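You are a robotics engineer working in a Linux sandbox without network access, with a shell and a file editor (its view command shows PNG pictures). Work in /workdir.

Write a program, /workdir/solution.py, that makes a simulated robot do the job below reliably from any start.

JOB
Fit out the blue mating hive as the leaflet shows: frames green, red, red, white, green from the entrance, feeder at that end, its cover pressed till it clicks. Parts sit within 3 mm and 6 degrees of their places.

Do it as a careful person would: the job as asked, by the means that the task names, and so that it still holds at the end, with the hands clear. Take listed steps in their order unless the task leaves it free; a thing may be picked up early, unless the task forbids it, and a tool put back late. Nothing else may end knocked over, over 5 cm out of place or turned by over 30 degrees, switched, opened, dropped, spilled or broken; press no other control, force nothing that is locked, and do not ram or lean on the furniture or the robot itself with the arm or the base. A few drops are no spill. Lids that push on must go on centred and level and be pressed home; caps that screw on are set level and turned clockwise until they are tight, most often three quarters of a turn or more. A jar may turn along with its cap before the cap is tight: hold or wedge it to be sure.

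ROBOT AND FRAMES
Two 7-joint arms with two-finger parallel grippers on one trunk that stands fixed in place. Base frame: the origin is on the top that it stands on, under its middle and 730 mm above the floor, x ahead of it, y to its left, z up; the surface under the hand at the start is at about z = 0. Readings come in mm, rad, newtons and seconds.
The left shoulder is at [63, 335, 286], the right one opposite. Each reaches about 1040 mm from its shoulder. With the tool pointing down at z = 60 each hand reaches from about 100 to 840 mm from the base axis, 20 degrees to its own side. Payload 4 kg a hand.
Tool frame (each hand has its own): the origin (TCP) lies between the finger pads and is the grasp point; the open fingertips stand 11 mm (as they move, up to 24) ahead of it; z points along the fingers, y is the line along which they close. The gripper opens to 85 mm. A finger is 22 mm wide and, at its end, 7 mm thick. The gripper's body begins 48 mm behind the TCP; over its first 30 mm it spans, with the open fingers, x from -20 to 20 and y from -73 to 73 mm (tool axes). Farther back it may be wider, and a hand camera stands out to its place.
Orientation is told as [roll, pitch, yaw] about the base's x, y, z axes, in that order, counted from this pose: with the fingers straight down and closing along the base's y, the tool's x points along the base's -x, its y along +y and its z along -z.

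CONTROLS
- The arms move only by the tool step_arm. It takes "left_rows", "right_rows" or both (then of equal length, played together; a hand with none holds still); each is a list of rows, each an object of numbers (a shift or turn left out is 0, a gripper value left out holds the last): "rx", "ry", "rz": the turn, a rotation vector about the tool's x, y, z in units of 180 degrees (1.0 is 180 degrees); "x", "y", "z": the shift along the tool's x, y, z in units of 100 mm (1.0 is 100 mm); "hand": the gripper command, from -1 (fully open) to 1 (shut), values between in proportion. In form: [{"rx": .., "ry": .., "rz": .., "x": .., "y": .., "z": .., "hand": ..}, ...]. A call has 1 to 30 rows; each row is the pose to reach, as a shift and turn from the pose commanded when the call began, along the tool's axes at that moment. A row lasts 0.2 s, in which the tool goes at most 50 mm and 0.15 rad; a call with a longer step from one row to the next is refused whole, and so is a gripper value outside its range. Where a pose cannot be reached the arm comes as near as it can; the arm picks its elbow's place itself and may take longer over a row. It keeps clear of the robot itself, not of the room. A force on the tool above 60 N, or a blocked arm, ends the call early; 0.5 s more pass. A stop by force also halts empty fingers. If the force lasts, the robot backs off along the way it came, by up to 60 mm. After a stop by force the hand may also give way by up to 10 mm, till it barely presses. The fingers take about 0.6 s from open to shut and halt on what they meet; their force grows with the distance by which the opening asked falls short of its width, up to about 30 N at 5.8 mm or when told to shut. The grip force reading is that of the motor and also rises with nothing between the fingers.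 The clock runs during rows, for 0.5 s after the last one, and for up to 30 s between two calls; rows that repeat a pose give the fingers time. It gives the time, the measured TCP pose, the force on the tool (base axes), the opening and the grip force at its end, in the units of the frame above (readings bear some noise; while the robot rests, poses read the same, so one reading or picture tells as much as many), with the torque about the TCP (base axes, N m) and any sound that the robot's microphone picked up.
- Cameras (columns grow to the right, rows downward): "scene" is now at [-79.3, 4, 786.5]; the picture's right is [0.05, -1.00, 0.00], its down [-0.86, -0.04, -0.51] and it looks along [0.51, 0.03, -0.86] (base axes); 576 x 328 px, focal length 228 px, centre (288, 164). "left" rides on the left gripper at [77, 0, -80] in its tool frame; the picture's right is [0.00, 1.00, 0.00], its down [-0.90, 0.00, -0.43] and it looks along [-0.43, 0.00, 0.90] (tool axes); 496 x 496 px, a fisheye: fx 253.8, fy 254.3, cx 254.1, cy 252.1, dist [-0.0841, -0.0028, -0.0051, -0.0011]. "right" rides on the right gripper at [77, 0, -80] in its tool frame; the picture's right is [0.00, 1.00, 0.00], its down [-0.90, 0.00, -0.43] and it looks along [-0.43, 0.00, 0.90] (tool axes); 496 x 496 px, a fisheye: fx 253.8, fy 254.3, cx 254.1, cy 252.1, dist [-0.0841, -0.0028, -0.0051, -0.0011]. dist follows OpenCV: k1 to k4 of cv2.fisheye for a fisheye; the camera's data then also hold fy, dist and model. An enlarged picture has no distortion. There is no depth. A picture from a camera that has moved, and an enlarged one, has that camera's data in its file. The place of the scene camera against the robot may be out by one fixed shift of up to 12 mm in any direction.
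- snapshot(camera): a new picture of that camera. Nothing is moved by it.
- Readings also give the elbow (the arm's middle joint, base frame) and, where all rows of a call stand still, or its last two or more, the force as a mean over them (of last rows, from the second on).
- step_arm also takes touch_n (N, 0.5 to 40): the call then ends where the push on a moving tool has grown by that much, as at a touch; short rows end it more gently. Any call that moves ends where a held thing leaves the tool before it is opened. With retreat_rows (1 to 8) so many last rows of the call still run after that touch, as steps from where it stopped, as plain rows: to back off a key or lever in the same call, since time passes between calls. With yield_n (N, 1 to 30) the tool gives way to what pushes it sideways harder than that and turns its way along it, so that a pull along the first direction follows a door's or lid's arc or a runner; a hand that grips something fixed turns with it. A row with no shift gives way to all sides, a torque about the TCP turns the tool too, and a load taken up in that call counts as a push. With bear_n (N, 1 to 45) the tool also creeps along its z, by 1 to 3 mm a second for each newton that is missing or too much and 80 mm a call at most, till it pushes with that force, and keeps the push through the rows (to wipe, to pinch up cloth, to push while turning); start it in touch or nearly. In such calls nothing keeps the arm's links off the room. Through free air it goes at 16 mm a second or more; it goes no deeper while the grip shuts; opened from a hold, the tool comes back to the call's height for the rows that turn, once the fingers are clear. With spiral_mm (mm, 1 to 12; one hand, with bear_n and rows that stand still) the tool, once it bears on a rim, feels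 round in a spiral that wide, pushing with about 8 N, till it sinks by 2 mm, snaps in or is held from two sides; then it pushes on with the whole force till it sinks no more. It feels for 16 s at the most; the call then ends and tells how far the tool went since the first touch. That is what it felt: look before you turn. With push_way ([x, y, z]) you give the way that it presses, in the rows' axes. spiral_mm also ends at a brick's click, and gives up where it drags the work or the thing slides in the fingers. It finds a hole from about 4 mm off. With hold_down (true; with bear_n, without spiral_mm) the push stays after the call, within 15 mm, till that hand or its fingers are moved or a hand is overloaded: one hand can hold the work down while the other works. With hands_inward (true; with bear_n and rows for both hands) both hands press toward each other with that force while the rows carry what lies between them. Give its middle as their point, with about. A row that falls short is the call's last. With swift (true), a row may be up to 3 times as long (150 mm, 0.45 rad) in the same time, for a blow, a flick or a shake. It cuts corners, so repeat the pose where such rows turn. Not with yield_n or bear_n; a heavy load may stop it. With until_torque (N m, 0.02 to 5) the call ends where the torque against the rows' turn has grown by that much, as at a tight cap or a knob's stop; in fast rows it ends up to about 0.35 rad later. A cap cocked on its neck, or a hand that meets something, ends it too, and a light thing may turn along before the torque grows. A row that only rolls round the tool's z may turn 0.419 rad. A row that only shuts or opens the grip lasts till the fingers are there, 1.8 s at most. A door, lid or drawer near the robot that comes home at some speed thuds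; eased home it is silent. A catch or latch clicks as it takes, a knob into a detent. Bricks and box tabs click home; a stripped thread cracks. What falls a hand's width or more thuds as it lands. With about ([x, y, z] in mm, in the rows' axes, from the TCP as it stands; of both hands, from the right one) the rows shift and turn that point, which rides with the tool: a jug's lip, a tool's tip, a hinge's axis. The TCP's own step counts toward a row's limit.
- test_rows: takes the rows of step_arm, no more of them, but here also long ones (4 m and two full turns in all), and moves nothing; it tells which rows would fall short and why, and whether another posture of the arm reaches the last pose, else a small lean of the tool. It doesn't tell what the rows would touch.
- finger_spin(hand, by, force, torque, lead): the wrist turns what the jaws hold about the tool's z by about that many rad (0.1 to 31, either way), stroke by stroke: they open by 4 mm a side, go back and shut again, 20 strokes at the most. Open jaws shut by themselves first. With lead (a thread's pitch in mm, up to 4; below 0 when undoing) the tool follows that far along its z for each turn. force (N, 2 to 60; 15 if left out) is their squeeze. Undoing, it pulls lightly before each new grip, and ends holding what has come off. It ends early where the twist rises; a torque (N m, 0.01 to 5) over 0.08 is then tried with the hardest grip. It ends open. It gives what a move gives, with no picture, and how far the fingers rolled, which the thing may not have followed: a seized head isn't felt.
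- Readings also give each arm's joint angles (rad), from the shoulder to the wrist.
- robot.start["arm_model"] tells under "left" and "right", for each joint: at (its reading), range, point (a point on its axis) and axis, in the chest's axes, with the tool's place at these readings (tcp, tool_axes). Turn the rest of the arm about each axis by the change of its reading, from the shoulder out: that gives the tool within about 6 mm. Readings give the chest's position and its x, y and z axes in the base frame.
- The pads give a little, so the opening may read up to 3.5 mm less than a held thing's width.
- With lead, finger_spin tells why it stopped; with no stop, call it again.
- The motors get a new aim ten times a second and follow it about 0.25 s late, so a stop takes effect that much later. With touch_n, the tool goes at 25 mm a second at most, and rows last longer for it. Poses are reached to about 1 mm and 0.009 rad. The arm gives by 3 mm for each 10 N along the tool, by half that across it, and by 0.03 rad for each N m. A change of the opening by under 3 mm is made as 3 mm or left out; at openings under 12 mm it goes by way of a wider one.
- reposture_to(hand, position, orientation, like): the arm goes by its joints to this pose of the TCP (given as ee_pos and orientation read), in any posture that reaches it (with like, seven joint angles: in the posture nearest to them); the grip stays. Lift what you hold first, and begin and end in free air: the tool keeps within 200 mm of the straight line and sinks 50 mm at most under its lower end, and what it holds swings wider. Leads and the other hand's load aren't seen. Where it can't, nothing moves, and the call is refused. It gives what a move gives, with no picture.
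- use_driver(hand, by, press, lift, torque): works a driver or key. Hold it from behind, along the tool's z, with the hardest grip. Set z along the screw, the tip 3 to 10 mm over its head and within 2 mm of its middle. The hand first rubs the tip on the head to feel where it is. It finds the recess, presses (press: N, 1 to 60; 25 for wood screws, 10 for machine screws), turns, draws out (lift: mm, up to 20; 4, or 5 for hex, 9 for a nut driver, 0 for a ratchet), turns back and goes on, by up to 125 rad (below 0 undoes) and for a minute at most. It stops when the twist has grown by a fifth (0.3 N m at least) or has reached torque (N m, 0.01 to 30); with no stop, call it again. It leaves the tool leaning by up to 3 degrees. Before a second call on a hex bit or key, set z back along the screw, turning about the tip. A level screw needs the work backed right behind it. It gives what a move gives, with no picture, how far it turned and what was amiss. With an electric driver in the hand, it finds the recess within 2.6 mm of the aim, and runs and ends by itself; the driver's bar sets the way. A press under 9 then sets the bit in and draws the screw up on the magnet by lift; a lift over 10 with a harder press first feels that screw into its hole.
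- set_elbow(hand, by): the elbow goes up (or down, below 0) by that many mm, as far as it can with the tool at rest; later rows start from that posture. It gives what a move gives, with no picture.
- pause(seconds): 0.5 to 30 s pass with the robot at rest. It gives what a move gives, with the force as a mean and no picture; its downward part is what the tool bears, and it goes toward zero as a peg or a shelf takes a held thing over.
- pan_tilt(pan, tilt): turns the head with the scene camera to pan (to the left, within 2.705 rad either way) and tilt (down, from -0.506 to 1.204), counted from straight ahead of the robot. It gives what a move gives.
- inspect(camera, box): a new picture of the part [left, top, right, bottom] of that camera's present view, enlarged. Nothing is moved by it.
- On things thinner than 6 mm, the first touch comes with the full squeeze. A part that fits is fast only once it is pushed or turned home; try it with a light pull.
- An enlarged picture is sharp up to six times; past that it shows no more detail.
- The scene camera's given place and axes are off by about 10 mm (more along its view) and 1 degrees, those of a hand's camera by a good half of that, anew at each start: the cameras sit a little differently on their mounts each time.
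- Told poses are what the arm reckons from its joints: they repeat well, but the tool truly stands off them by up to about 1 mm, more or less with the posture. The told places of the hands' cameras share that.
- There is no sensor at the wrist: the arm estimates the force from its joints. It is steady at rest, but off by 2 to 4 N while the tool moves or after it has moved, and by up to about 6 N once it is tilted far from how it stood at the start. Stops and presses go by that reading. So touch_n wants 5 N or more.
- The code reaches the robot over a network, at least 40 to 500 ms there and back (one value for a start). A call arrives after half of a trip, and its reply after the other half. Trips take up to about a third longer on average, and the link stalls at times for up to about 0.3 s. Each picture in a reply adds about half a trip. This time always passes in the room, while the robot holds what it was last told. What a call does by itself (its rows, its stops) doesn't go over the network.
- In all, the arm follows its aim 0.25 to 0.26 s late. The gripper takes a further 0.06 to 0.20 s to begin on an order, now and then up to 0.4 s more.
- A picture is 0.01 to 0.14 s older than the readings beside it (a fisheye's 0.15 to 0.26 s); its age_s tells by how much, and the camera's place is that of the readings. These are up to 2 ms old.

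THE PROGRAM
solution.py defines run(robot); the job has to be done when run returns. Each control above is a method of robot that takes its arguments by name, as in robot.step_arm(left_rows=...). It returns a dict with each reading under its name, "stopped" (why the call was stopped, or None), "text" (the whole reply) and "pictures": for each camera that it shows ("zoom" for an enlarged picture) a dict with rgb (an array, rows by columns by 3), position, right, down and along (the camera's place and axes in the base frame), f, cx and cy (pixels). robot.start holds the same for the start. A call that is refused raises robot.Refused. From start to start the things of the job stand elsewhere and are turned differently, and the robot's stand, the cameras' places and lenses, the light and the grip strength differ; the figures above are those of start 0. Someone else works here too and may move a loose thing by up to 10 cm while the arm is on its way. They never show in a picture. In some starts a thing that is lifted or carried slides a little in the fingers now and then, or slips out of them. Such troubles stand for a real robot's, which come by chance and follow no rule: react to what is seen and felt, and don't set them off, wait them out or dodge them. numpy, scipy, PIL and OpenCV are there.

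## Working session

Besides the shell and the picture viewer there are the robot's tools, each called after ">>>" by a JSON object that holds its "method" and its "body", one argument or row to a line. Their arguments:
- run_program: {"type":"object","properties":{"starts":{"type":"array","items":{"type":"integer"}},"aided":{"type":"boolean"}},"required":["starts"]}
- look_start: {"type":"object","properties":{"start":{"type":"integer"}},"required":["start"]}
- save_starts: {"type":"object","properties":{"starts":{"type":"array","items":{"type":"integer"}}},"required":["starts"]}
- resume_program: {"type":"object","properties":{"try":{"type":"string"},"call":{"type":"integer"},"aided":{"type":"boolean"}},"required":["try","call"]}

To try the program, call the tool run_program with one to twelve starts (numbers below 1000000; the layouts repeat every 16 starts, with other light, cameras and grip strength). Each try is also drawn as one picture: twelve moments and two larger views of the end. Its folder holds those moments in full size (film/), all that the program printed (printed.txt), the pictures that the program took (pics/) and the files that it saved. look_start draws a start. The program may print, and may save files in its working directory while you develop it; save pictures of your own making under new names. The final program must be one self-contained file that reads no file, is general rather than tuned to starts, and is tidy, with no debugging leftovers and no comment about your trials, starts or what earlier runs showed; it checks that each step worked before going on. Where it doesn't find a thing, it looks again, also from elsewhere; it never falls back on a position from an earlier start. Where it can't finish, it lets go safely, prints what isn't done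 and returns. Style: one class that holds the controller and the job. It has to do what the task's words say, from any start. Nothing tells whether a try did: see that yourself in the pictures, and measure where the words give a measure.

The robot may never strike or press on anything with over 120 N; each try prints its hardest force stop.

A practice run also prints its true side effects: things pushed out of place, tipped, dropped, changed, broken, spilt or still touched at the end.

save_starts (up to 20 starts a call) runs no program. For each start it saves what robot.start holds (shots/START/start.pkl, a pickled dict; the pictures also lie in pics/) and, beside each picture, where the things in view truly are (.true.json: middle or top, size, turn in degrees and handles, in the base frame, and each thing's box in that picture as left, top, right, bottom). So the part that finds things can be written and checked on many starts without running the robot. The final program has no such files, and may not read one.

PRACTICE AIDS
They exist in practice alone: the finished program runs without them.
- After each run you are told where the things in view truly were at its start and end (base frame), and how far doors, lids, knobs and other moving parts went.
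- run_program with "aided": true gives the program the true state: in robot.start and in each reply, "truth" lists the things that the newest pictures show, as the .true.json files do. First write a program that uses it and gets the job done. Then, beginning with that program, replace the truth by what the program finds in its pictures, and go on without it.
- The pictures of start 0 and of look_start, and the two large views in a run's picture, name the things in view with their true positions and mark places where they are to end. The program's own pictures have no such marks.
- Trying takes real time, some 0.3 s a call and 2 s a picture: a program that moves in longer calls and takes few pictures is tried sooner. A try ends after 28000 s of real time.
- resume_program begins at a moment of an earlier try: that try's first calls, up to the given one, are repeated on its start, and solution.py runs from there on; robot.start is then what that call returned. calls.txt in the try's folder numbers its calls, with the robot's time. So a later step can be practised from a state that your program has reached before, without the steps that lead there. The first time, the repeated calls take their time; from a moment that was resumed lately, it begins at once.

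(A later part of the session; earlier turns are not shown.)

```bash
cd /workdir && ls && cat build.sh && wc -l src/*.py && cat src/a_head.py
```

```text
build.sh
dev
pics
runs
shots
solution.py
src
src_v12
src_v16
start0
tools_show.py
#!/bin/sh
cd /workdir
if [ "$1" = clean ]; then cat src/a_head.py src/b_sight.py src/c_robot.py > solution.py; else cat src/a_head.py src/b_sight.py src/c_robot.py src/z_dev.py $1 > solution.py; fi
python3 -c "import ast;ast.parse(open('/workdir/solution.py').read())" && wc -l solution.py
  353 src/a_head.py
  294 src/b_sight.py
  863 src/c_robot.py
   98 src/z_dev.py
 1608 total
"""Fits out the mating hive: gate, frames, crown board, queen cage, feeder, bee guard, cover, roof.

Things are spotted by the colour and outline of their tops, and then measured by fitting their
edges to pictures from the hand cameras, which are first calibrated on the hive. One hand carries
a part while the other watches, so the part is lined up by sight before it is lowered by touch.

Lengths are in mm and angles in degrees. A pose is a 4 x 4 matrix. A thing's own frame has its
origin under its middle and z up; the hive's y points to its entrance.
"""
from itertools import combinations, cycle, islice, product
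from types import SimpleNamespace as Record

import cv2
import numpy as np
from scipy.ndimage import gaussian_filter, map_coordinates
from scipy.spatial import ConvexHull
from scipy.spatial.transform import Rotation

X, Y, Z = EYE = np.eye(3)


# Poses

def shift(x=0.0, y=0.0, z=0.0):
    pose = np.eye(4)
    pose[:3, 3] = x, y, z
    return pose


def turn(x=0.0, y=0.0, z=0.0):
    pose = np.eye(4)
    pose[:3, :3] = Rotation.from_rotvec([x, y, z], degrees=True).as_matrix()
    return pose


def twist(step):
    return shift(*step[:3]) @ turn(*step[3:])


def inverse(pose):
    return np.linalg.inv(pose)


def between(start, end):
    """The shift and turn that lead from one pose to another, in the axes of the first."""
    way = inverse(start) @ end
    return np.r_[way[:3, 3], Rotation.from_matrix(way[:3, :3]).as_rotvec(degrees=True)]


def blend(start, end, share):
    return start @ twist(between(start, end) * share)


def apply(pose, points):
    return np.asarray(points, float) @ pose[:3, :3].T + pose[:3, 3]


def place(pose):
    return pose[:3, 3].copy()


def bearing(vector):
    return np.degrees(np.arctan2(vector[1], vector[0]))


def levelled(pose):
    """The part of a pose that is a turn about z."""
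    return turn(z=bearing(pose[:, 0]))


def length(vectors):
    return np.linalg.norm(vectors, axis=-1)


def unit(vectors):
    return vectors / (length(vectors)[..., None] + 1e-12)


# Shapes: points on edges, to be sought in pictures, and solids, which hide what is behind them.
# An edge point has a direction, the normals of its two faces, a radius of rounding, a flag that
# tells if it shows between two visible faces, and weights on log RGB by which its thing stands out.

BLUE, WOOD, RED, GREEN = (-1, 0, 1), (1, 0, -1), (1, -1, 0), (-0.5, 1, -0.5)
YELLOW, ORANGE, WHITE, PLAIN = (0, 1, -1), (1, -0.5, -0.5), (0, 0, 1), (0, 0, 0)
TOP, FOOT, POSTS = "x-+ x++ y-+ y++ ", "x-- x+- y-- y+- ", "z-- z-+ z+- z++ "


def shape(*pieces, edges=None, boxes=(), tubes=()):
    return Record(
        edges=np.vstack([np.empty((0, 17)) if edges is None else edges] + [p.edges for p in pieces]),
        boxes=list(boxes) + [box for p in pieces for box in p.boxes],
        tubes=list(tubes) + [tube for p in pieces for tube in p.tubes])


def edge(points, direction, face, other_face, colour, rounding=0.0, crease=True):
    columns = points, direction, face, other_face, [rounding], [crease], colour
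    return shape(edges=np.hstack(
        [np.broadcast_to(column, (len(points), np.shape(column)[-1])) for column in columns]))


def block(x, y, z, colour=PLAIN, edges="", rounding=0.0, crease=True):
    """A box. The edge 'x+-' runs along x, on the high side in y and the low side in z."""
    low, high = np.sort([x, y, z], axis=1).T.astype(float)
    pieces = []
    for name in edges.split():
        axis = "xyz".index(name[0])
        faces = np.delete(EYE, axis, 0) * [[1 if sign == "+" else -1] for sign in name[1:]]
        size = high - low - 2 * rounding
        count = int(np.clip(size[axis] / 4, 7, 20))
        along = np.outer((np.arange(count) + 0.5) / count - 0.5, EYE[axis])
        points = (low + high) / 2 + size * (faces.sum(0) / 2 + along)
        pieces.append(edge(points, EYE[axis], *faces, colour, rounding, crease))
    inset = 0.05 + 0.3 * rounding
    return shape(*pieces, boxes=[(low + inset, high - inset)])


def circle(radius, z, colour=PLAIN, face=(1, 0), other_face=(0, 1), y=0.0, crease=True):
    """A round edge; the normals of its faces are given as (outward, upward)."""
    angles = np.linspace(0, 2 * np.pi, int(np.clip(2 * radius, 24, 64)), endpoint=False)
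    out = np.stack([np.cos(angles), np.sin(angles), 0 * angles], 1)
    faces = [unit(out * outward + Z * upward) for outward, upward in (face, other_face)]
    return edge(out * radius + (0, y, z), np.cross(Z, out), *faces, colour, crease=crease)


def cylinder(radius, foot, top, colour=PLAIN, bevel=0.0, bore=0.0):
    axis = np.outer(np.linspace(foot + 1, top - bevel - 1, int(np.clip((top - foot) / 3, 1, 10))), Z)
    pieces = [edge(axis, Z, a * X, b * Y, colour, radius, False) for a in (-1, 1) for b in (-1, 1)]
    pieces.append(circle(radius, foot, colour, other_face=(0, -1)))
    if bevel:
        pieces.append(circle(radius, top - bevel, colour, other_face=(1, 1), crease=False))
    pieces.append(circle(radius - bevel, top, colour, face=(1, bevel and 1)))
    if bore:
        pieces.append(circle(bore, top, colour, face=(-1, 0)))
    return shape(*pieces, tubes=[(radius, bore, foot, top - bevel / 2)])


def hive_shape():
    pieces = [block((-77, 77), (-99.5, 130.4), (0, 10), WOOD, "x++ y-+ y++", 1.5, False)]
    for side, out, inward in ((-1, "-", "+"), (1, "+", "-")):
        posts = f"y{out}+ z{out}- z{out}+"
        pieces += [
            block((side * 73, side * 77), (-99.5, 99.5), (10, 133), BLUE, posts, crease=False),
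            block((-77, 77), (side * 95.5, side * 99.5), (10, 133), BLUE, f"x{out}+", crease=False),
            block((side * 76, side * 89), (-91, 91), (94, 104), WOOD, f"y{out}+ y{out}-", 1.5, False),
            block((side * 25.5, side * 33), (99.5, 108.2), (10, 50), WOOD,
                  f"y{out}+ x++ z{out}+ z{out}-", 1),
            block((side * 18.8, side * 25.5), (104.7, 108.2), (10, 50), WOOD,
                  f"y{inward}+ x++ z{inward}+ z{inward}-", 1)]
    return shape(*pieces)


def frame_shape(colour):
    return shape(block((-72, 72), (-9, 9), (90, 100), colour, TOP + FOOT + POSTS, 1),
                 block((52, 58), (-9, 9), (0, 90), PLAIN, "z+- z++", 0.5),
                 block((-58, -52), (-9, 9), (0, 90), PLAIN, "z-- z-+", 0.5),
                 block((-52, 52), (-7, 7), (0, 90)))


def finger_lead(opening):
    """How far the fingertips stand ahead of the TCP."""
    return np.sqrt(57.2 ** 2 - (opening / 2 - 5.7) ** 2) - 32.8


def gripper_shape(opening):
    tip, pad = finger_lead(opening), opening / 2
    pieces = [block((-21, 21), (-70, 70), (-80, -55))]
    for side in (-1, 1):
        pieces += [block((-11, 11), (side * pad, side * (pad + 7.5)), (tip - 38, tip)),
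                   block((-11.5, 11.5), (side * (pad + 3), side * (pad + 15)), (-55, tip - 13)),
                   block((-17, 17), (side * min(pad, 15), side * (pad / 2 + 51)), (-55, tip - 44))]
    return shape(*pieces, tubes=[(46, 0, -300, -72)])


def hand_shape(opening):
    """The gripper with its camera and the wrist."""
    camera = block((-66, 100), (-19, 19), (-118, -78))
    return shape(gripper_shape(opening), camera, tubes=[(85, 0, -200, -165)])


def grown(form, margin):
    return shape(boxes=[(low - margin, high + margin) for low, high in form.boxes], tubes=form.tubes)


def outline(form, eye):
    """The edge points of a shape as seen from the eye, which is given in the shape's frame."""
    middle, direction, face, other_face, rounding, crease, colour = np.split(
        form.edges, [3, 6, 9, 12, 13, 14], axis=1)
    sight = unit(eye - middle)
    facing = ((face * sight).sum(1) > 0).astype(int) + ((other_face * sight).sum(1) > 0)
    ridge = unit(face + other_face)
    side = unit(np.cross(direction, sight))
    side *= np.where((side * ridge).sum(1) < 0, -1, 1)[:, None]
    normal = np.where(facing[:, None] == 2, ridge, side)
    shows = (facing == 1) | ((facing == 2) & (crease[:, 0] > 0))
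    points = middle + normal * rounding
    return points[shows], direction[shows], normal[shows], (colour * (facing[:, None] == 1))[shows]


def hidden(solids, points, eye):
    """Which points are hidden from the eye by any of the shapes, each given with its pose."""
    result = np.zeros(len(points), bool)
    for form, pose in solids:
        start = apply(inverse(pose), points)
        way = apply(inverse(pose), eye) - start
        way = np.where(abs(way) < 1e-9, 1e-9, way)
        for low, high in form.boxes:
            ends = (low - start) / way, (high - start) / way
            result |= np.maximum(np.minimum(*ends).max(1), 0) < np.minimum(np.maximum(*ends).min(1), 1)
        for radius, bore, foot, top in form.tubes:
            ends = [(z - start[:, 2]) / way[:, 2] for z in (foot + 0.3, top - 0.3)]
            enter, leave = np.maximum(np.minimum(*ends), 0), np.minimum(np.maximum(*ends), 1)
            nearest = -(start * way)[:, :2].sum(1) / (way * way)[:, :2].sum(1)
            inner, first, last = (length((start + way * share[:, None])[:, :2])
                                  for share in (np.clip(nearest, enter, leave), enter, leave))
            result |= (enter < leave) & (inner < radius - 0.3) & (np.maximum(first, last) > bore + 0.1)
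    return result


def skin(form, spacing=5.0):
    """Points all over a shape's solids."""
    def ticks(low, high):
        return np.linspace(low, high, int((high - low) / spacing) + 2)

    points = [circle(radius, z).edges[:, :3] for radius, _, foot, top in form.tubes for z in ticks(foot, top)]
    for low, high in form.boxes:
        grid = np.stack(np.meshgrid(*map(ticks, low, high)), -1).reshape(-1, 3)
        points.append(grid[((grid == low) | (grid == high)).any(1)])
    return np.vstack(points)


def inside(solids, points, margin=0.5):
    """Which points lie in any of the shapes, each given with its pose, or within a margin of them."""
    result = np.zeros(len(points), bool)
    for form, pose in solids:
        x, y, z = apply(inverse(pose), points).T.copy()
        for low, high in form.boxes:
            centre, half = (low + high) / 2, (high - low) / 2 + margin
            result |= (abs(x - centre[0]) < half[0]) & (abs(y - centre[1]) < half[1]) & (abs(z - centre[2]) < half[2])
        for radius, bore, foot, top in form.tubes:
            out = np.hypot(x, y)
            result |= (out > bore - margin) & (out < radius + margin) & (z > foot - margin) & (z < top + margin)
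    return result


# The kit

def mark(colour, height, size, corner=0.0, wall=np.inf, y=0.0):
    """The top face by which a thing is spotted: a rounded rectangle, or a ring along its border."""
    return Record(colour=colour, centre=(0, y, height), size=size, corner=corner, wall=wall)


def pinch(width, at, leans, room=7.0):
    """A way to grip a part. at: a pose between the pads, with y across them and z toward the hand.
    leans: of the hand about that y. room: for each finger as it comes in."""
    return Record(width=width, at=at, leans=leans, room=room)


def fan(widest, step=15):
    return tuple(range(-widest, widest + 1, step))


def part(name, form, top_mark, *pinches, **more):
    """pinches: the first is the one to fit it with; the others serve to pick it up when it has fallen.
    rest, sunk: height of its foot where it is stored, and how much of it the holder there hides.
    twins: turns about z that leave it the same.
    sway: how readily a picture is believed that shows it tilted. focus: the reach of a picture of it.
    near: height over its seat at which it is about to engage. short: at which the way down may end.
    standoff: how far it keeps from its seat along y till then."""
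    usual = dict(rest=0, sunk=-1, holder=shape(), twins=(0,), sway=8, focus=80, short=2.0, standoff=0)
    return Record(name=name, shape=form, mark=top_mark, pinches=pinches, **{**usual, **more})


def frame(name, colour, key):
    rack = shape(*(block((side * 59, side * 69), (-28, 28), (-7, 100)) for side in (-1, 1)))
    return part(f"{name} frame", frame_shape(key), mark(colour, 100, (144, 18)),
                pinch(18, shift(z=97), fan(40, 10), room=3.5),
                pinch(10, shift(71, 0, 95) @ turn(x=90), fan(180, 30)),
                rest=7, sunk=89, holder=rack, twins=(0, 180), near=23, short=5.5, focus=125)


BOARD_THICKNESS = 12.0
ROUND = tuple(range(0, 360, 30))
CROSSWISE = turn(z=-90)
HANDLE_BROWN = (110, 45, 32)
HIVE = part("hive", hive_shape(), mark((50, 100, 140), 133, (154, 199), wall=5), focus=150)
HIVE_BULK = block((-77, 77), (-99.5, 99.5), (0, 133))
GATE = part("entrance gate",
            shape(block((-25, 25), (0, 4), (0, 90), YELLOW, TOP + FOOT + POSTS),
                  block((-16, 16), (-0.1, 4.1), (1, 11), PLAIN, "x-+ x++ " + POSTS),
                  block((-7, 7), (1, 29), (70, 88), YELLOW, "x++ x+- y-+ y++ y-- y+- z-+ z++", 1.5)),
            mark((215, 170, 35), 88, (14, 29), y=14.5),
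            pinch(14, shift(0, 29.3, 79) @ CROSSWISE, (0, 8, 13, 16, 18, -10, -20, -30, -40, -50)),
            *(pinch(50, shift(0, y, z) @ CROSSWISE @ turn(y=lean), fan(60), room)
              for room in (7, 3.5) for z in (38, 14, 60, 80) for y, lean in ((2, 120), (6.5, -120))),
            *(pinch(width, shift(0, 21, 79) @ turn(x=-90) @ turn(z=yaw), fan(60), 4)
              for width, yaw in ((14, 90), (18, 0))),
            *(pinch(4, shift(side * 17, 2, z) @ turn(y=side * 90), fan(45), 5) for side in (-1, 1) for z in (20, 50)),
            sunk=45, holder=block((-30, 30), (-7, 11), (0, 45)), near=45, short=7.0, standoff=8, focus=100)
GREEN_FRAME = frame("green", (70, 150, 70), GREEN)
RED_FRAME = frame("red", (210, 60, 50), RED)
WHITE_FRAME = frame("white", (240, 240, 235), WHITE)
CROWN = part("crown board",
             shape(block((-72, 72), (-94.5, 94.5), (0, 7), WOOD, TOP + FOOT),
                   circle(12.8, 7, face=(-1, 0), y=47), circle(7.6, 7, face=(-1, 0), y=-52.5),
                   block((-45, 45), (-20, -8), (7, 25), RED, TOP + POSTS, 1.5)),
             mark(HANDLE_BROWN, 25, (90, 12), y=-14),
             pinch(12, shift(0, -14, 16), fan(40, 10)),
             *(pinch(7, turn(z=yaw) @ shift(0, half - 12, 3.5) @ turn(x=-90), fan(30))
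               for yaw, half in ((0, 94.5), (90, 72), (180, 94.5), (270, 72))),
             near=12, focus=135)
CAGE = part("queen cage", shape(cylinder(11, 50, 64, ORANGE, bevel=2), cylinder(6.5, 0, 50, ORANGE)),
            mark((235, 120, 45), 64, (22, 22), 11),
            pinch(22, shift(z=57.7) @ CROSSWISE, fan(12, 6)),
            *(pinch(13, shift(z=z), range(60, 181, 15), room) for room in (7, 4) for z in (22, 8, 36)),
            pinch(22, shift(z=57), range(45, 121, 15), 4),
            rest=3, sunk=49.5, holder=shape(tubes=[(11, 7, -3, 47)]), twins=ROUND, sway=1, near=55)
FEEDER = part("feeder",
              shape(cylinder(40, 6, 37, bore=37), circle(6, 26), shape(tubes=[(9, 0, 0, 25), (40, 0, 6, 9)])),
              mark((235, 232, 225), 37, (80, 80), 40, wall=3),
              pinch(18, shift(z=17) @ CROSSWISE, fan(12, 6)),
              rest=4, twins=ROUND, near=11, focus=95)
GUARD = part("bee guard",
             shape(cylinder(14, 0, 25, BLUE, bevel=1), circle(11, 0, face=(-1, 0), other_face=(0, -1))),
             mark((130, 180, 205), 25, (28, 28), 14),
             pinch(28, shift(z=12) @ CROSSWISE, fan(12, 6)),
             pinch(28, shift(z=8), range(75, 181, 15)),
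             twins=ROUND, sway=0.2, near=22, focus=70)
COVER = part("feeder cover", shape(cylinder(41, 3, 6, GREEN), cylinder(12, 6, 19, bevel=2)),
             mark((70, 150, 70), 6, (82, 82), 41),
             pinch(24, shift(z=13.5) @ CROSSWISE, (0,)), twins=ROUND, near=9, short=3.5)
ROOF = part("roof",
            shape(block((-86, 86), (-108.5, 108.5), (82, 83), PLAIN, TOP),
                  block((-85, 85), (-107.5, 107.5), (0, 82), PLAIN, FOOT + POSTS),
                  block((-10, 10), (-60, 60), (83, 104), RED, TOP + POSTS, 2)),
            mark(HANDLE_BROWN, 104, (20, 120)),
            pinch(20, shift(z=91.5) @ CROSSWISE, fan(20, 10)), twins=(0, 180), near=30, focus=170)

# The leaflet's steps: a part, the thing that takes it, and its seat in that thing's frame.
STEPS = [
    (GATE, HIVE, shift(0, 100.1, 10)),
    (GREEN_FRAME, HIVE, shift(0, 70, 25)),
    (RED_FRAME, HIVE, shift(0, 35, 25)),
    (RED_FRAME, HIVE, shift(0, 0, 25)),
    (WHITE_FRAME, HIVE, shift(0, -35, 25)),
    (GREEN_FRAME, HIVE, shift(0, -70, 25)),
    (CROWN, HIVE, shift(0, 0, 126)),
    (CAGE, CROWN, shift(0, -52.5, -43)),
    (FEEDER, CROWN, shift(0, 47, 1)),
    (GUARD, FEEDER, shift(0, 0, 9)),
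    (COVER, FEEDER, shift(0, 0, 35)),
    (ROOF, HIVE, shift(0, 0, 108)),
]
```

```bash
cd /workdir && cat src/b_sight.py
```

```text
# Pictures

MOUNT_SLANT = 25.5
MOUNT = shift(77, 0, -80) @ turn(y=-MOUNT_SLANT) @ turn(z=90)
CELL, VOXEL = 1.5, 2.5


def camera_pose(shot):
    axes = np.stack([shot["right"], shot["down"], shot["along"]], 1)
    pose = shift(*shot["position"])
    pose[:3, :3] = Rotation.from_matrix(axes).as_matrix()
    return pose


def project(picture, camera, points):
    local = apply(inverse(camera), points)
    depth = np.maximum(local[..., 2:], 1.0)
    return local[..., :2] / depth * picture.f + picture.centre, depth[..., 0]


def sample(image, pixels, border=cv2.BORDER_REPLICATE):
    return cv2.remap(image, (pixels - 0.5).astype(np.float32), None, cv2.INTER_CUBIC, borderMode=border)


def likeness(rgb, colour):
    """How much each pixel looks like a colour, from 0 to 1, whatever its shade."""
    logs, wanted = np.log(rgb.astype(np.float32) + 8), np.log(np.float32(colour) + 8)
    hue, wanted_hue = logs[..., ::2] - logs[..., 1:2], wanted[::2] - wanted[1]
    result = np.exp(-(length(hue - wanted_hue) / (0.3 + 0.25 * length(wanted_hue))) ** 2)
    if min(colour) > 200:
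        result *= np.minimum(np.exp(3 * (logs[..., 1] - np.percentile(logs[..., 1], 99))), 1)
    return result.astype(np.float32)


def stencil(top, yaw):
    """Weights that compare a top face with a band around it."""
    band = np.clip(min(top.size) / 3, 5, 8)
    count = int((length(np.array(top.size)) / 2 + band) / CELL) + 1
    x, y = np.meshgrid(*[CELL * np.arange(-count, count + 1)] * 2)
    corner = abs(apply(turn(z=-yaw), np.dstack([x, y, 0 * x]))[..., :2]) - np.divide(top.size, 2) + top.corner
    distance = length(np.maximum(corner, 0)) + np.minimum(corner.max(-1), 0) - top.corner
    inside, around = (distance < 0) & (distance > -top.wall), (distance > 1) & (distance < band)
    return (inside / inside.sum() - around / around.sum()).astype(np.float32)


def spot(picture, top, floor, screens, count=6):
    """Where a top face stands out best in a picture, as (score, pose of its thing), best first."""
    camera = picture.pose @ picture.mount.pose
    offsets = np.arange(-picture.radius * 1.3, picture.radius * 1.3, CELL)
    x, y = np.meshgrid(offsets, offsets)
    grid = np.dstack([x + picture.point[0], y + picture.point[1], 0 * x + floor + top.centre[2]])
    plan = sample(likeness(picture.rgb, top.colour), project(picture, camera, grid)[0], cv2.BORDER_CONSTANT)
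    plan[hidden(screens, grid.reshape(-1, 3), place(camera)).reshape(plan.shape)] = 0
    yaws = [0] if top.corner else np.arange(0, 180, 5 if max(top.size) > 50 else 15)
    scores = np.array([cv2.filter2D(plan, -1, stencil(top, yaw), borderType=cv2.BORDER_CONSTANT)
                       for yaw in yaws])
    best, found = scores.max(0), []
    for _ in range(count):
        cell = np.unravel_index(best.argmax(), best.shape)
        yaw = yaws[scores[:, cell[0], cell[1]].argmax()]
        found.append((best[cell], shift(*grid[cell]) @ turn(z=yaw)))
        best[length(grid - grid[cell]) < min(28, 0.6 * max(top.size))] = -1
    return [(score, pose) for score, pose in found if score > 0.05]


def colour_field(pictures, colour, corner, size):
    """How well the pictures agree that each voxel of a box has a colour."""
    grid = corner + VOXEL * np.moveaxis(np.indices(np.rint(np.divide(size, VOXEL)).astype(int)), 0, -1)
    looks = []
    for picture in pictures:
        pixels = project(picture, picture.pose @ picture.mount.pose, grid.reshape(len(grid), -1, 3))[0]
        looks.append(sample(likeness(picture.rgb, colour), pixels, cv2.BORDER_CONSTANT).reshape(grid.shape[:3]))
    return gaussian_filter(sum(one * other for one, other in combinations(looks, 2)), 0.7)


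def probes_of(kind, depth=1.5):
    """Points so deep inside those edges of a part that have the colour of its top."""
    edges = kind.shape.edges
    edges = edges[(edges[:, 14:] == edges[edges[:, 2].argmax(), 14:]).all(1)]
    edges = edges[np.random.default_rng(0).permutation(len(edges))[:60]]
    return edges[:, :3] + unit(edges[:, 6:9] + edges[:, 9:12]) * (edges[:, 12:13] - depth)


def resting_turns(kind):
    """An attitude for each large face of a part's hull, with that face underneath."""
    hull = ConvexHull(skin(kind.shape, 50))
    corners, normals = hull.points[hull.simplices], hull.equations[:, :3]
    areas = length(np.cross(corners[:, 1] - corners[:, 0], corners[:, 2] - corners[:, 0]))
    if kind.twins == ROUND:
        normals = np.outer(length(normals[:, :2]), X) + normals * Z
    faces, owners = np.unique(normals.round(1), axis=0, return_inverse=True)
    return [Rotation.align_vectors([-Z], [unit(face)])[0]
            for face in faces[np.bincount(owners.ravel(), areas) > 0.03 * areas.sum()]]


def attitudes(pictures, kind, point, solids, levels):
    """Unlike poses near a point in which a part best fills what has its colour: some turned any way,
    and some for each way in which it can lie on a surface at one of these levels."""
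    corner = np.array([point[0] - 180, point[1] - 180, -5])
    field = colour_field(pictures, kind.mark.colour, corner, (360, 360, 260))
    contrast = field - gaussian_filter(field, 4)
    voxels = np.argwhere(contrast > 0.01)
    voxels = voxels[~inside(solids, corner + VOXEL * voxels, 6)]
    odds = contrast[tuple(voxels.T)].astype(float) ** 4
    random, centre = np.random.default_rng(0), probes_of(kind).mean(0)
    probes, fringe = probes_of(kind, 3) - centre, probes_of(kind, -5) - centre
    telling = slice(2 if kind.twins == ROUND else 1, 3)

    def scores(turns, places):
        points = np.vstack([probes, fringe]) @ turns.as_matrix().transpose(0, 2, 1) + places[:, None]
        within, around = np.split(map_coordinates(field, ((points - corner) / VOXEL).T, order=1), 2)
        return (within - 0.8 * around).mean(0)

    def search(turns, count, height=None):
        places = corner + VOXEL * random.choice(voxels, len(turns), p=odds / odds.sum())
        places -= turns.apply(random.choice(probes, len(turns)))
        freedom = np.ones((2, 1, 3))
        if height is not None:
            places[:, 2], freedom[:, 0] = height, (Z, X + Y)
        best, poses = scores(turns, places), []
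        for stride in np.geomspace(10, 0.7, 60):
            nudges = stride * freedom * random.normal(size=(2, len(turns), 3)) * random.random((len(turns), 1))
            new_turns = Rotation.from_rotvec(nudges[0] / length(probes).max()) * turns
            better = scores(new_turns, places + nudges[1])
            gains = (better > best)[:, None]
            best = np.maximum(best, better)
            keep = np.argsort(-best)[:max(int(0.93 * len(best)), 20 * count)]
            turns = Rotation.from_quat(np.where(gains, new_turns.as_quat(), turns.as_quat())[keep])
            places, best = (places + gains * nudges[1])[keep], best[keep]
        for rotation, at in zip(turns.as_matrix(), places):
            pose = shift(*at - rotation @ centre)
            pose[:3, :3] = rotation
            if len(poses) < count and all(length(apply(other, centre) - at) > 10
                                          or length((other - pose)[:3, telling].T).max() > 0.2 for other in poses):
                poses.append(pose)
        return poses

    if not odds.any():
        return []
    found = search(Rotation.from_quat(random.normal(size=(8000, 4))), 40)
    for lying, level in product(resting_turns(kind), levels):
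        height = level - lying.apply(skin(kind.shape, 50) - centre)[:, 2].min()
        found += search(Rotation.from_rotvec(np.outer(random.uniform(0, 2 * np.pi, 1000), Z)) * lying, 3, height)
    return found


def tint(pictures, thing, screens):
    """How much a body has its part's colour, from 0 to 1, where the pictures show it."""
    points, looks = apply(world(thing), probes_of(thing.part)), []
    for picture in pictures:
        camera = picture.pose @ picture.mount.pose
        shows = ~hidden(picture.grippers + screens, points, place(camera))
        pixels = project(picture, camera, points[None])[0]
        looks += list(sample(likeness(picture.rgb, thing.part.mark.colour), pixels, cv2.BORDER_CONSTANT)[0, shows])
    return np.percentile(looks + [0], 70)


def edge_offsets(picture, pixels, normals, colours, roam, reach):
    """How many pixels along its normal each point lies off the edge in the picture (nan for none).
    All points together may lie up to roam pixels off, and each one up to reach pixels more."""
    span = int(roam + reach + 4)
    steps = np.arange(-2 * span, 2 * span + 1) / 2
    line = pixels[:, None] + steps[:, None] * normals[:, None]
    tangents = (normals[:, ::-1] * (-1, 1))[:, None]
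    profile = sum(sample(picture.tone, line + aside * tangents) for aside in (-1.5, 0, 1.5)) / 3
    slope = length(np.roll(profile, -1, 1) - np.roll(profile, 1, 1))
    before, after = np.roll(slope, 1, 1), np.roll(slope, -1, 1)
    keyed = (2 * np.log(np.maximum(profile, 1)) * colours[:, None]).sum(2)
    contrast = np.roll(keyed, 4, 1) - np.roll(keyed, -4, 1)
    merit = np.minimum(slope, 1.2) * ((slope >= before) & (slope > after) & (slope > picture.grain))
    merit *= np.where(colours.any(1)[:, None], np.clip((contrast - 0.06) / 0.15, 0, 1), 1)
    merit[:, abs(steps) > span - 3] = 0
    expected = np.zeros((len(pixels), 1))
    if roam:
        shifts = np.dstack(np.meshgrid(*[np.linspace(-roam, roam, 41)] * 2)).reshape(-1, 2)
        shifts = shifts[length(shifts) <= roam]
        wide = cv2.blur(cv2.dilate(merit.astype(np.float32), np.ones((1, 5 + 2 * int(roam / 20)))), (7, 1))
        votes = np.take_along_axis(wide, np.rint(2 * (normals @ shifts.T + span)).astype(int), 1).sum(0)
        expected = normals @ shifts[[(votes * (1 - 0.1 * length(shifts) / roam)).argmax()]].T
    miss = abs(steps - expected) / reach
    score = merit * np.exp(-miss ** 2) * (miss <= 1)
    pick = np.arange(len(score)), score.argmax(1)
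    curve = np.minimum(before - 2 * slope + after, -1e-6)[pick]
    return np.where(score[pick] > 0.02, steps[pick[1]] + (before - after)[pick] / curve / 4, np.nan)


# Bodies: things with a pose, which may be told in the frame of a parent. A fit moves a body about
# its pivot, along and round the pivot's axes, by about its freedom in each.

TUMBLED = 20, 20, 20, 20, 20, 20
LEVEL = 30, 30, 15, 0.02, 0.02, 10
UPRIGHT = 30, 30, 5, 0.05, 0.05, 15
STANDING = 30, 30, 0.5, 0.03, 0.03, 10
SEATED = 0.3, 0.3, 0.1, 0.05, 0.05, 0.2
ARM_ERROR = 0.4, 0.4, 0.4, 0.08, 0.08, 0.08
MOUNT_ERROR = 6, 6, 6, 0.7, 0.7, 0.7


def body(kind, pose, freedom, parent=None, sunk=-1):
    freedom = (*freedom[:5], 0.01 if kind.twins == ROUND else freedom[5])
    return Record(part=kind, pose=pose, freedom=freedom, parent=parent, pivot=shift(*kind.mark.centre),
                  sunk=sunk, support=0.0, evidence=0)


def world(thing):
    return thing.pose if thing.parent is None else thing.parent.pose @ thing.pose


def middle(thing):
    return apply(world(thing), thing.part.mark.centre)


def foot_height(thing):
    return apply(world(thing), thing.part.shape.edges[:, :3])[:, 2].min()


def solids_of(things):
    return [(thing.part.shape, world(thing)) for thing in things]


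def visible_edges(picture, camera, thing, solids):
    """A body's edge points that a picture shows: places, pixels, normals in the picture, depths,
    colours, and the normals of the planes through the camera and the edges."""
    pose, eye = world(thing), place(camera)
    points, directions, normals, colours = outline(thing.part.shape, apply(inverse(pose), eye))
    shows = points[:, 2] > thing.sunk
    points, directions, normals = apply(pose, points), directions @ pose[:3, :3].T, normals @ pose[:3, :3].T
    pixels, depths = project(picture, camera, points)
    shows &= (pixels > 6).all(1) & (pixels < np.array(picture.rgb.shape[1::-1]) - 6).all(1)
    shows[shows] = ~hidden(solids, (points + 0.15 * normals)[shows], eye)
    planes = np.cross(directions, points - eye)
    planes *= np.where((planes * normals).sum(1) < 0, -1, 1)[:, None]
    across = planes @ camera[:3, :2]
    planes /= length(across)[:, None] + 1e-12
    return [values[shows] for values in (points, pixels, unit(across), depths, colours, planes)]


def lever(pivot, points, planes):
    """How far points move along the planes' normals for each mm and degree of a step at the pivot."""
    axes = pivot[:3, :3]
    return np.hstack([planes @ axes, np.radians(np.cross(points - place(pivot), planes) @ axes)])


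def fit(pictures, groups, screens=(), roam=10.0, mounts=()):
    """Moves bodies till their edges lie on those in the pictures, and notes the share that do as
    their support. Each group is first sought as a whole, up to roam mm off. Screens are solids that
    hide things. The camera mounts that are named are fitted too."""
    things = [thing for group in groups for thing in group]
    slacks = [Record(pose=np.eye(4), pivot=np.eye(4), freedom=ARM_ERROR) for _ in pictures]
    unknowns = things + slacks + list(mounts)
    slots = {id(unknown): slice(6 * i, 6 * i + 6) for i, unknown in enumerate(unknowns)}
    stiffness = np.concatenate([unknown.freedom for unknown in unknowns]).astype(float) ** -2
    moved = np.zeros(len(stiffness))
    for share, reach in ((1, 8), (0.4, 6), (0, 4), (0, 3), (0, 2), (0, 2)):
        equations, tally = [np.zeros((0, len(moved) + 2))], {id(thing): np.zeros(2) for thing in things}
        for picture, slack in zip(pictures, slacks):
            camera = picture.pose @ picture.mount.pose @ slack.pose
            solids = picture.grippers + solids_of(things) + list(screens)
            for group in groups:
                seen = [visible_edges(picture, camera, thing, solids) for thing in group]
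                owners = np.repeat(np.arange(len(group)), [len(edges[0]) for edges in seen])
                if not len(owners):
                    continue
                points, pixels, normals, depths, colours, planes = map(np.concatenate, zip(*seen))
                scale = picture.f / depths
                offsets = edge_offsets(picture, pixels, normals, colours,
                                       min(share * roam * np.median(scale), 90), reach)
                rows = np.zeros((len(points), len(moved)))
                for index, thing in enumerate(group):
                    own = owners == index
                    tally[id(thing)] += (abs(offsets[own]) < 0.9 + 0.2 * scale[own]).sum(), own.sum()
                    for mover in (thing, thing.parent):
                        if id(mover) in slots:
                            rows[own, slots[id(mover)]] = lever(world(mover) @ mover.pivot, points[own], planes[own])
                for mover in (slack, picture.mount):
                    if id(mover) in slots:
                        rows[:, slots[id(mover)]] = -lever(camera, points, planes)
                noise = np.hypot(0.3, 0.15 * scale) * np.sqrt(np.bincount(owners)[owners] / 12 + 1)
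                equations.append(np.c_[rows * scale[:, None], offsets, noise][np.isfinite(offsets)])
        equations = np.vstack(equations)
        rows, offsets, noise = equations[:, :-2], equations[:, -2], equations[:, -1]
        weights = noise ** -2
        for softness in np.geomspace(4 * reach, 0.25 * reach, 10):
            step = np.linalg.solve(rows.T @ (rows * weights[:, None]) + np.diag(stiffness),
                                   rows.T @ (weights * offsets) - stiffness * moved)
            weights = noise ** -2 / (1 + ((offsets - rows @ step) / softness) ** 2)
        moved += step
        for unknown in unknowns:
            unknown.pose = unknown.pose @ unknown.pivot @ twist(step[slots[id(unknown)]]) @ inverse(unknown.pivot)
    for thing in things:
        hits, shown = tally[id(thing)]
        thing.support, thing.evidence = hits / max(shown, 20), 2 * hits - shown
```

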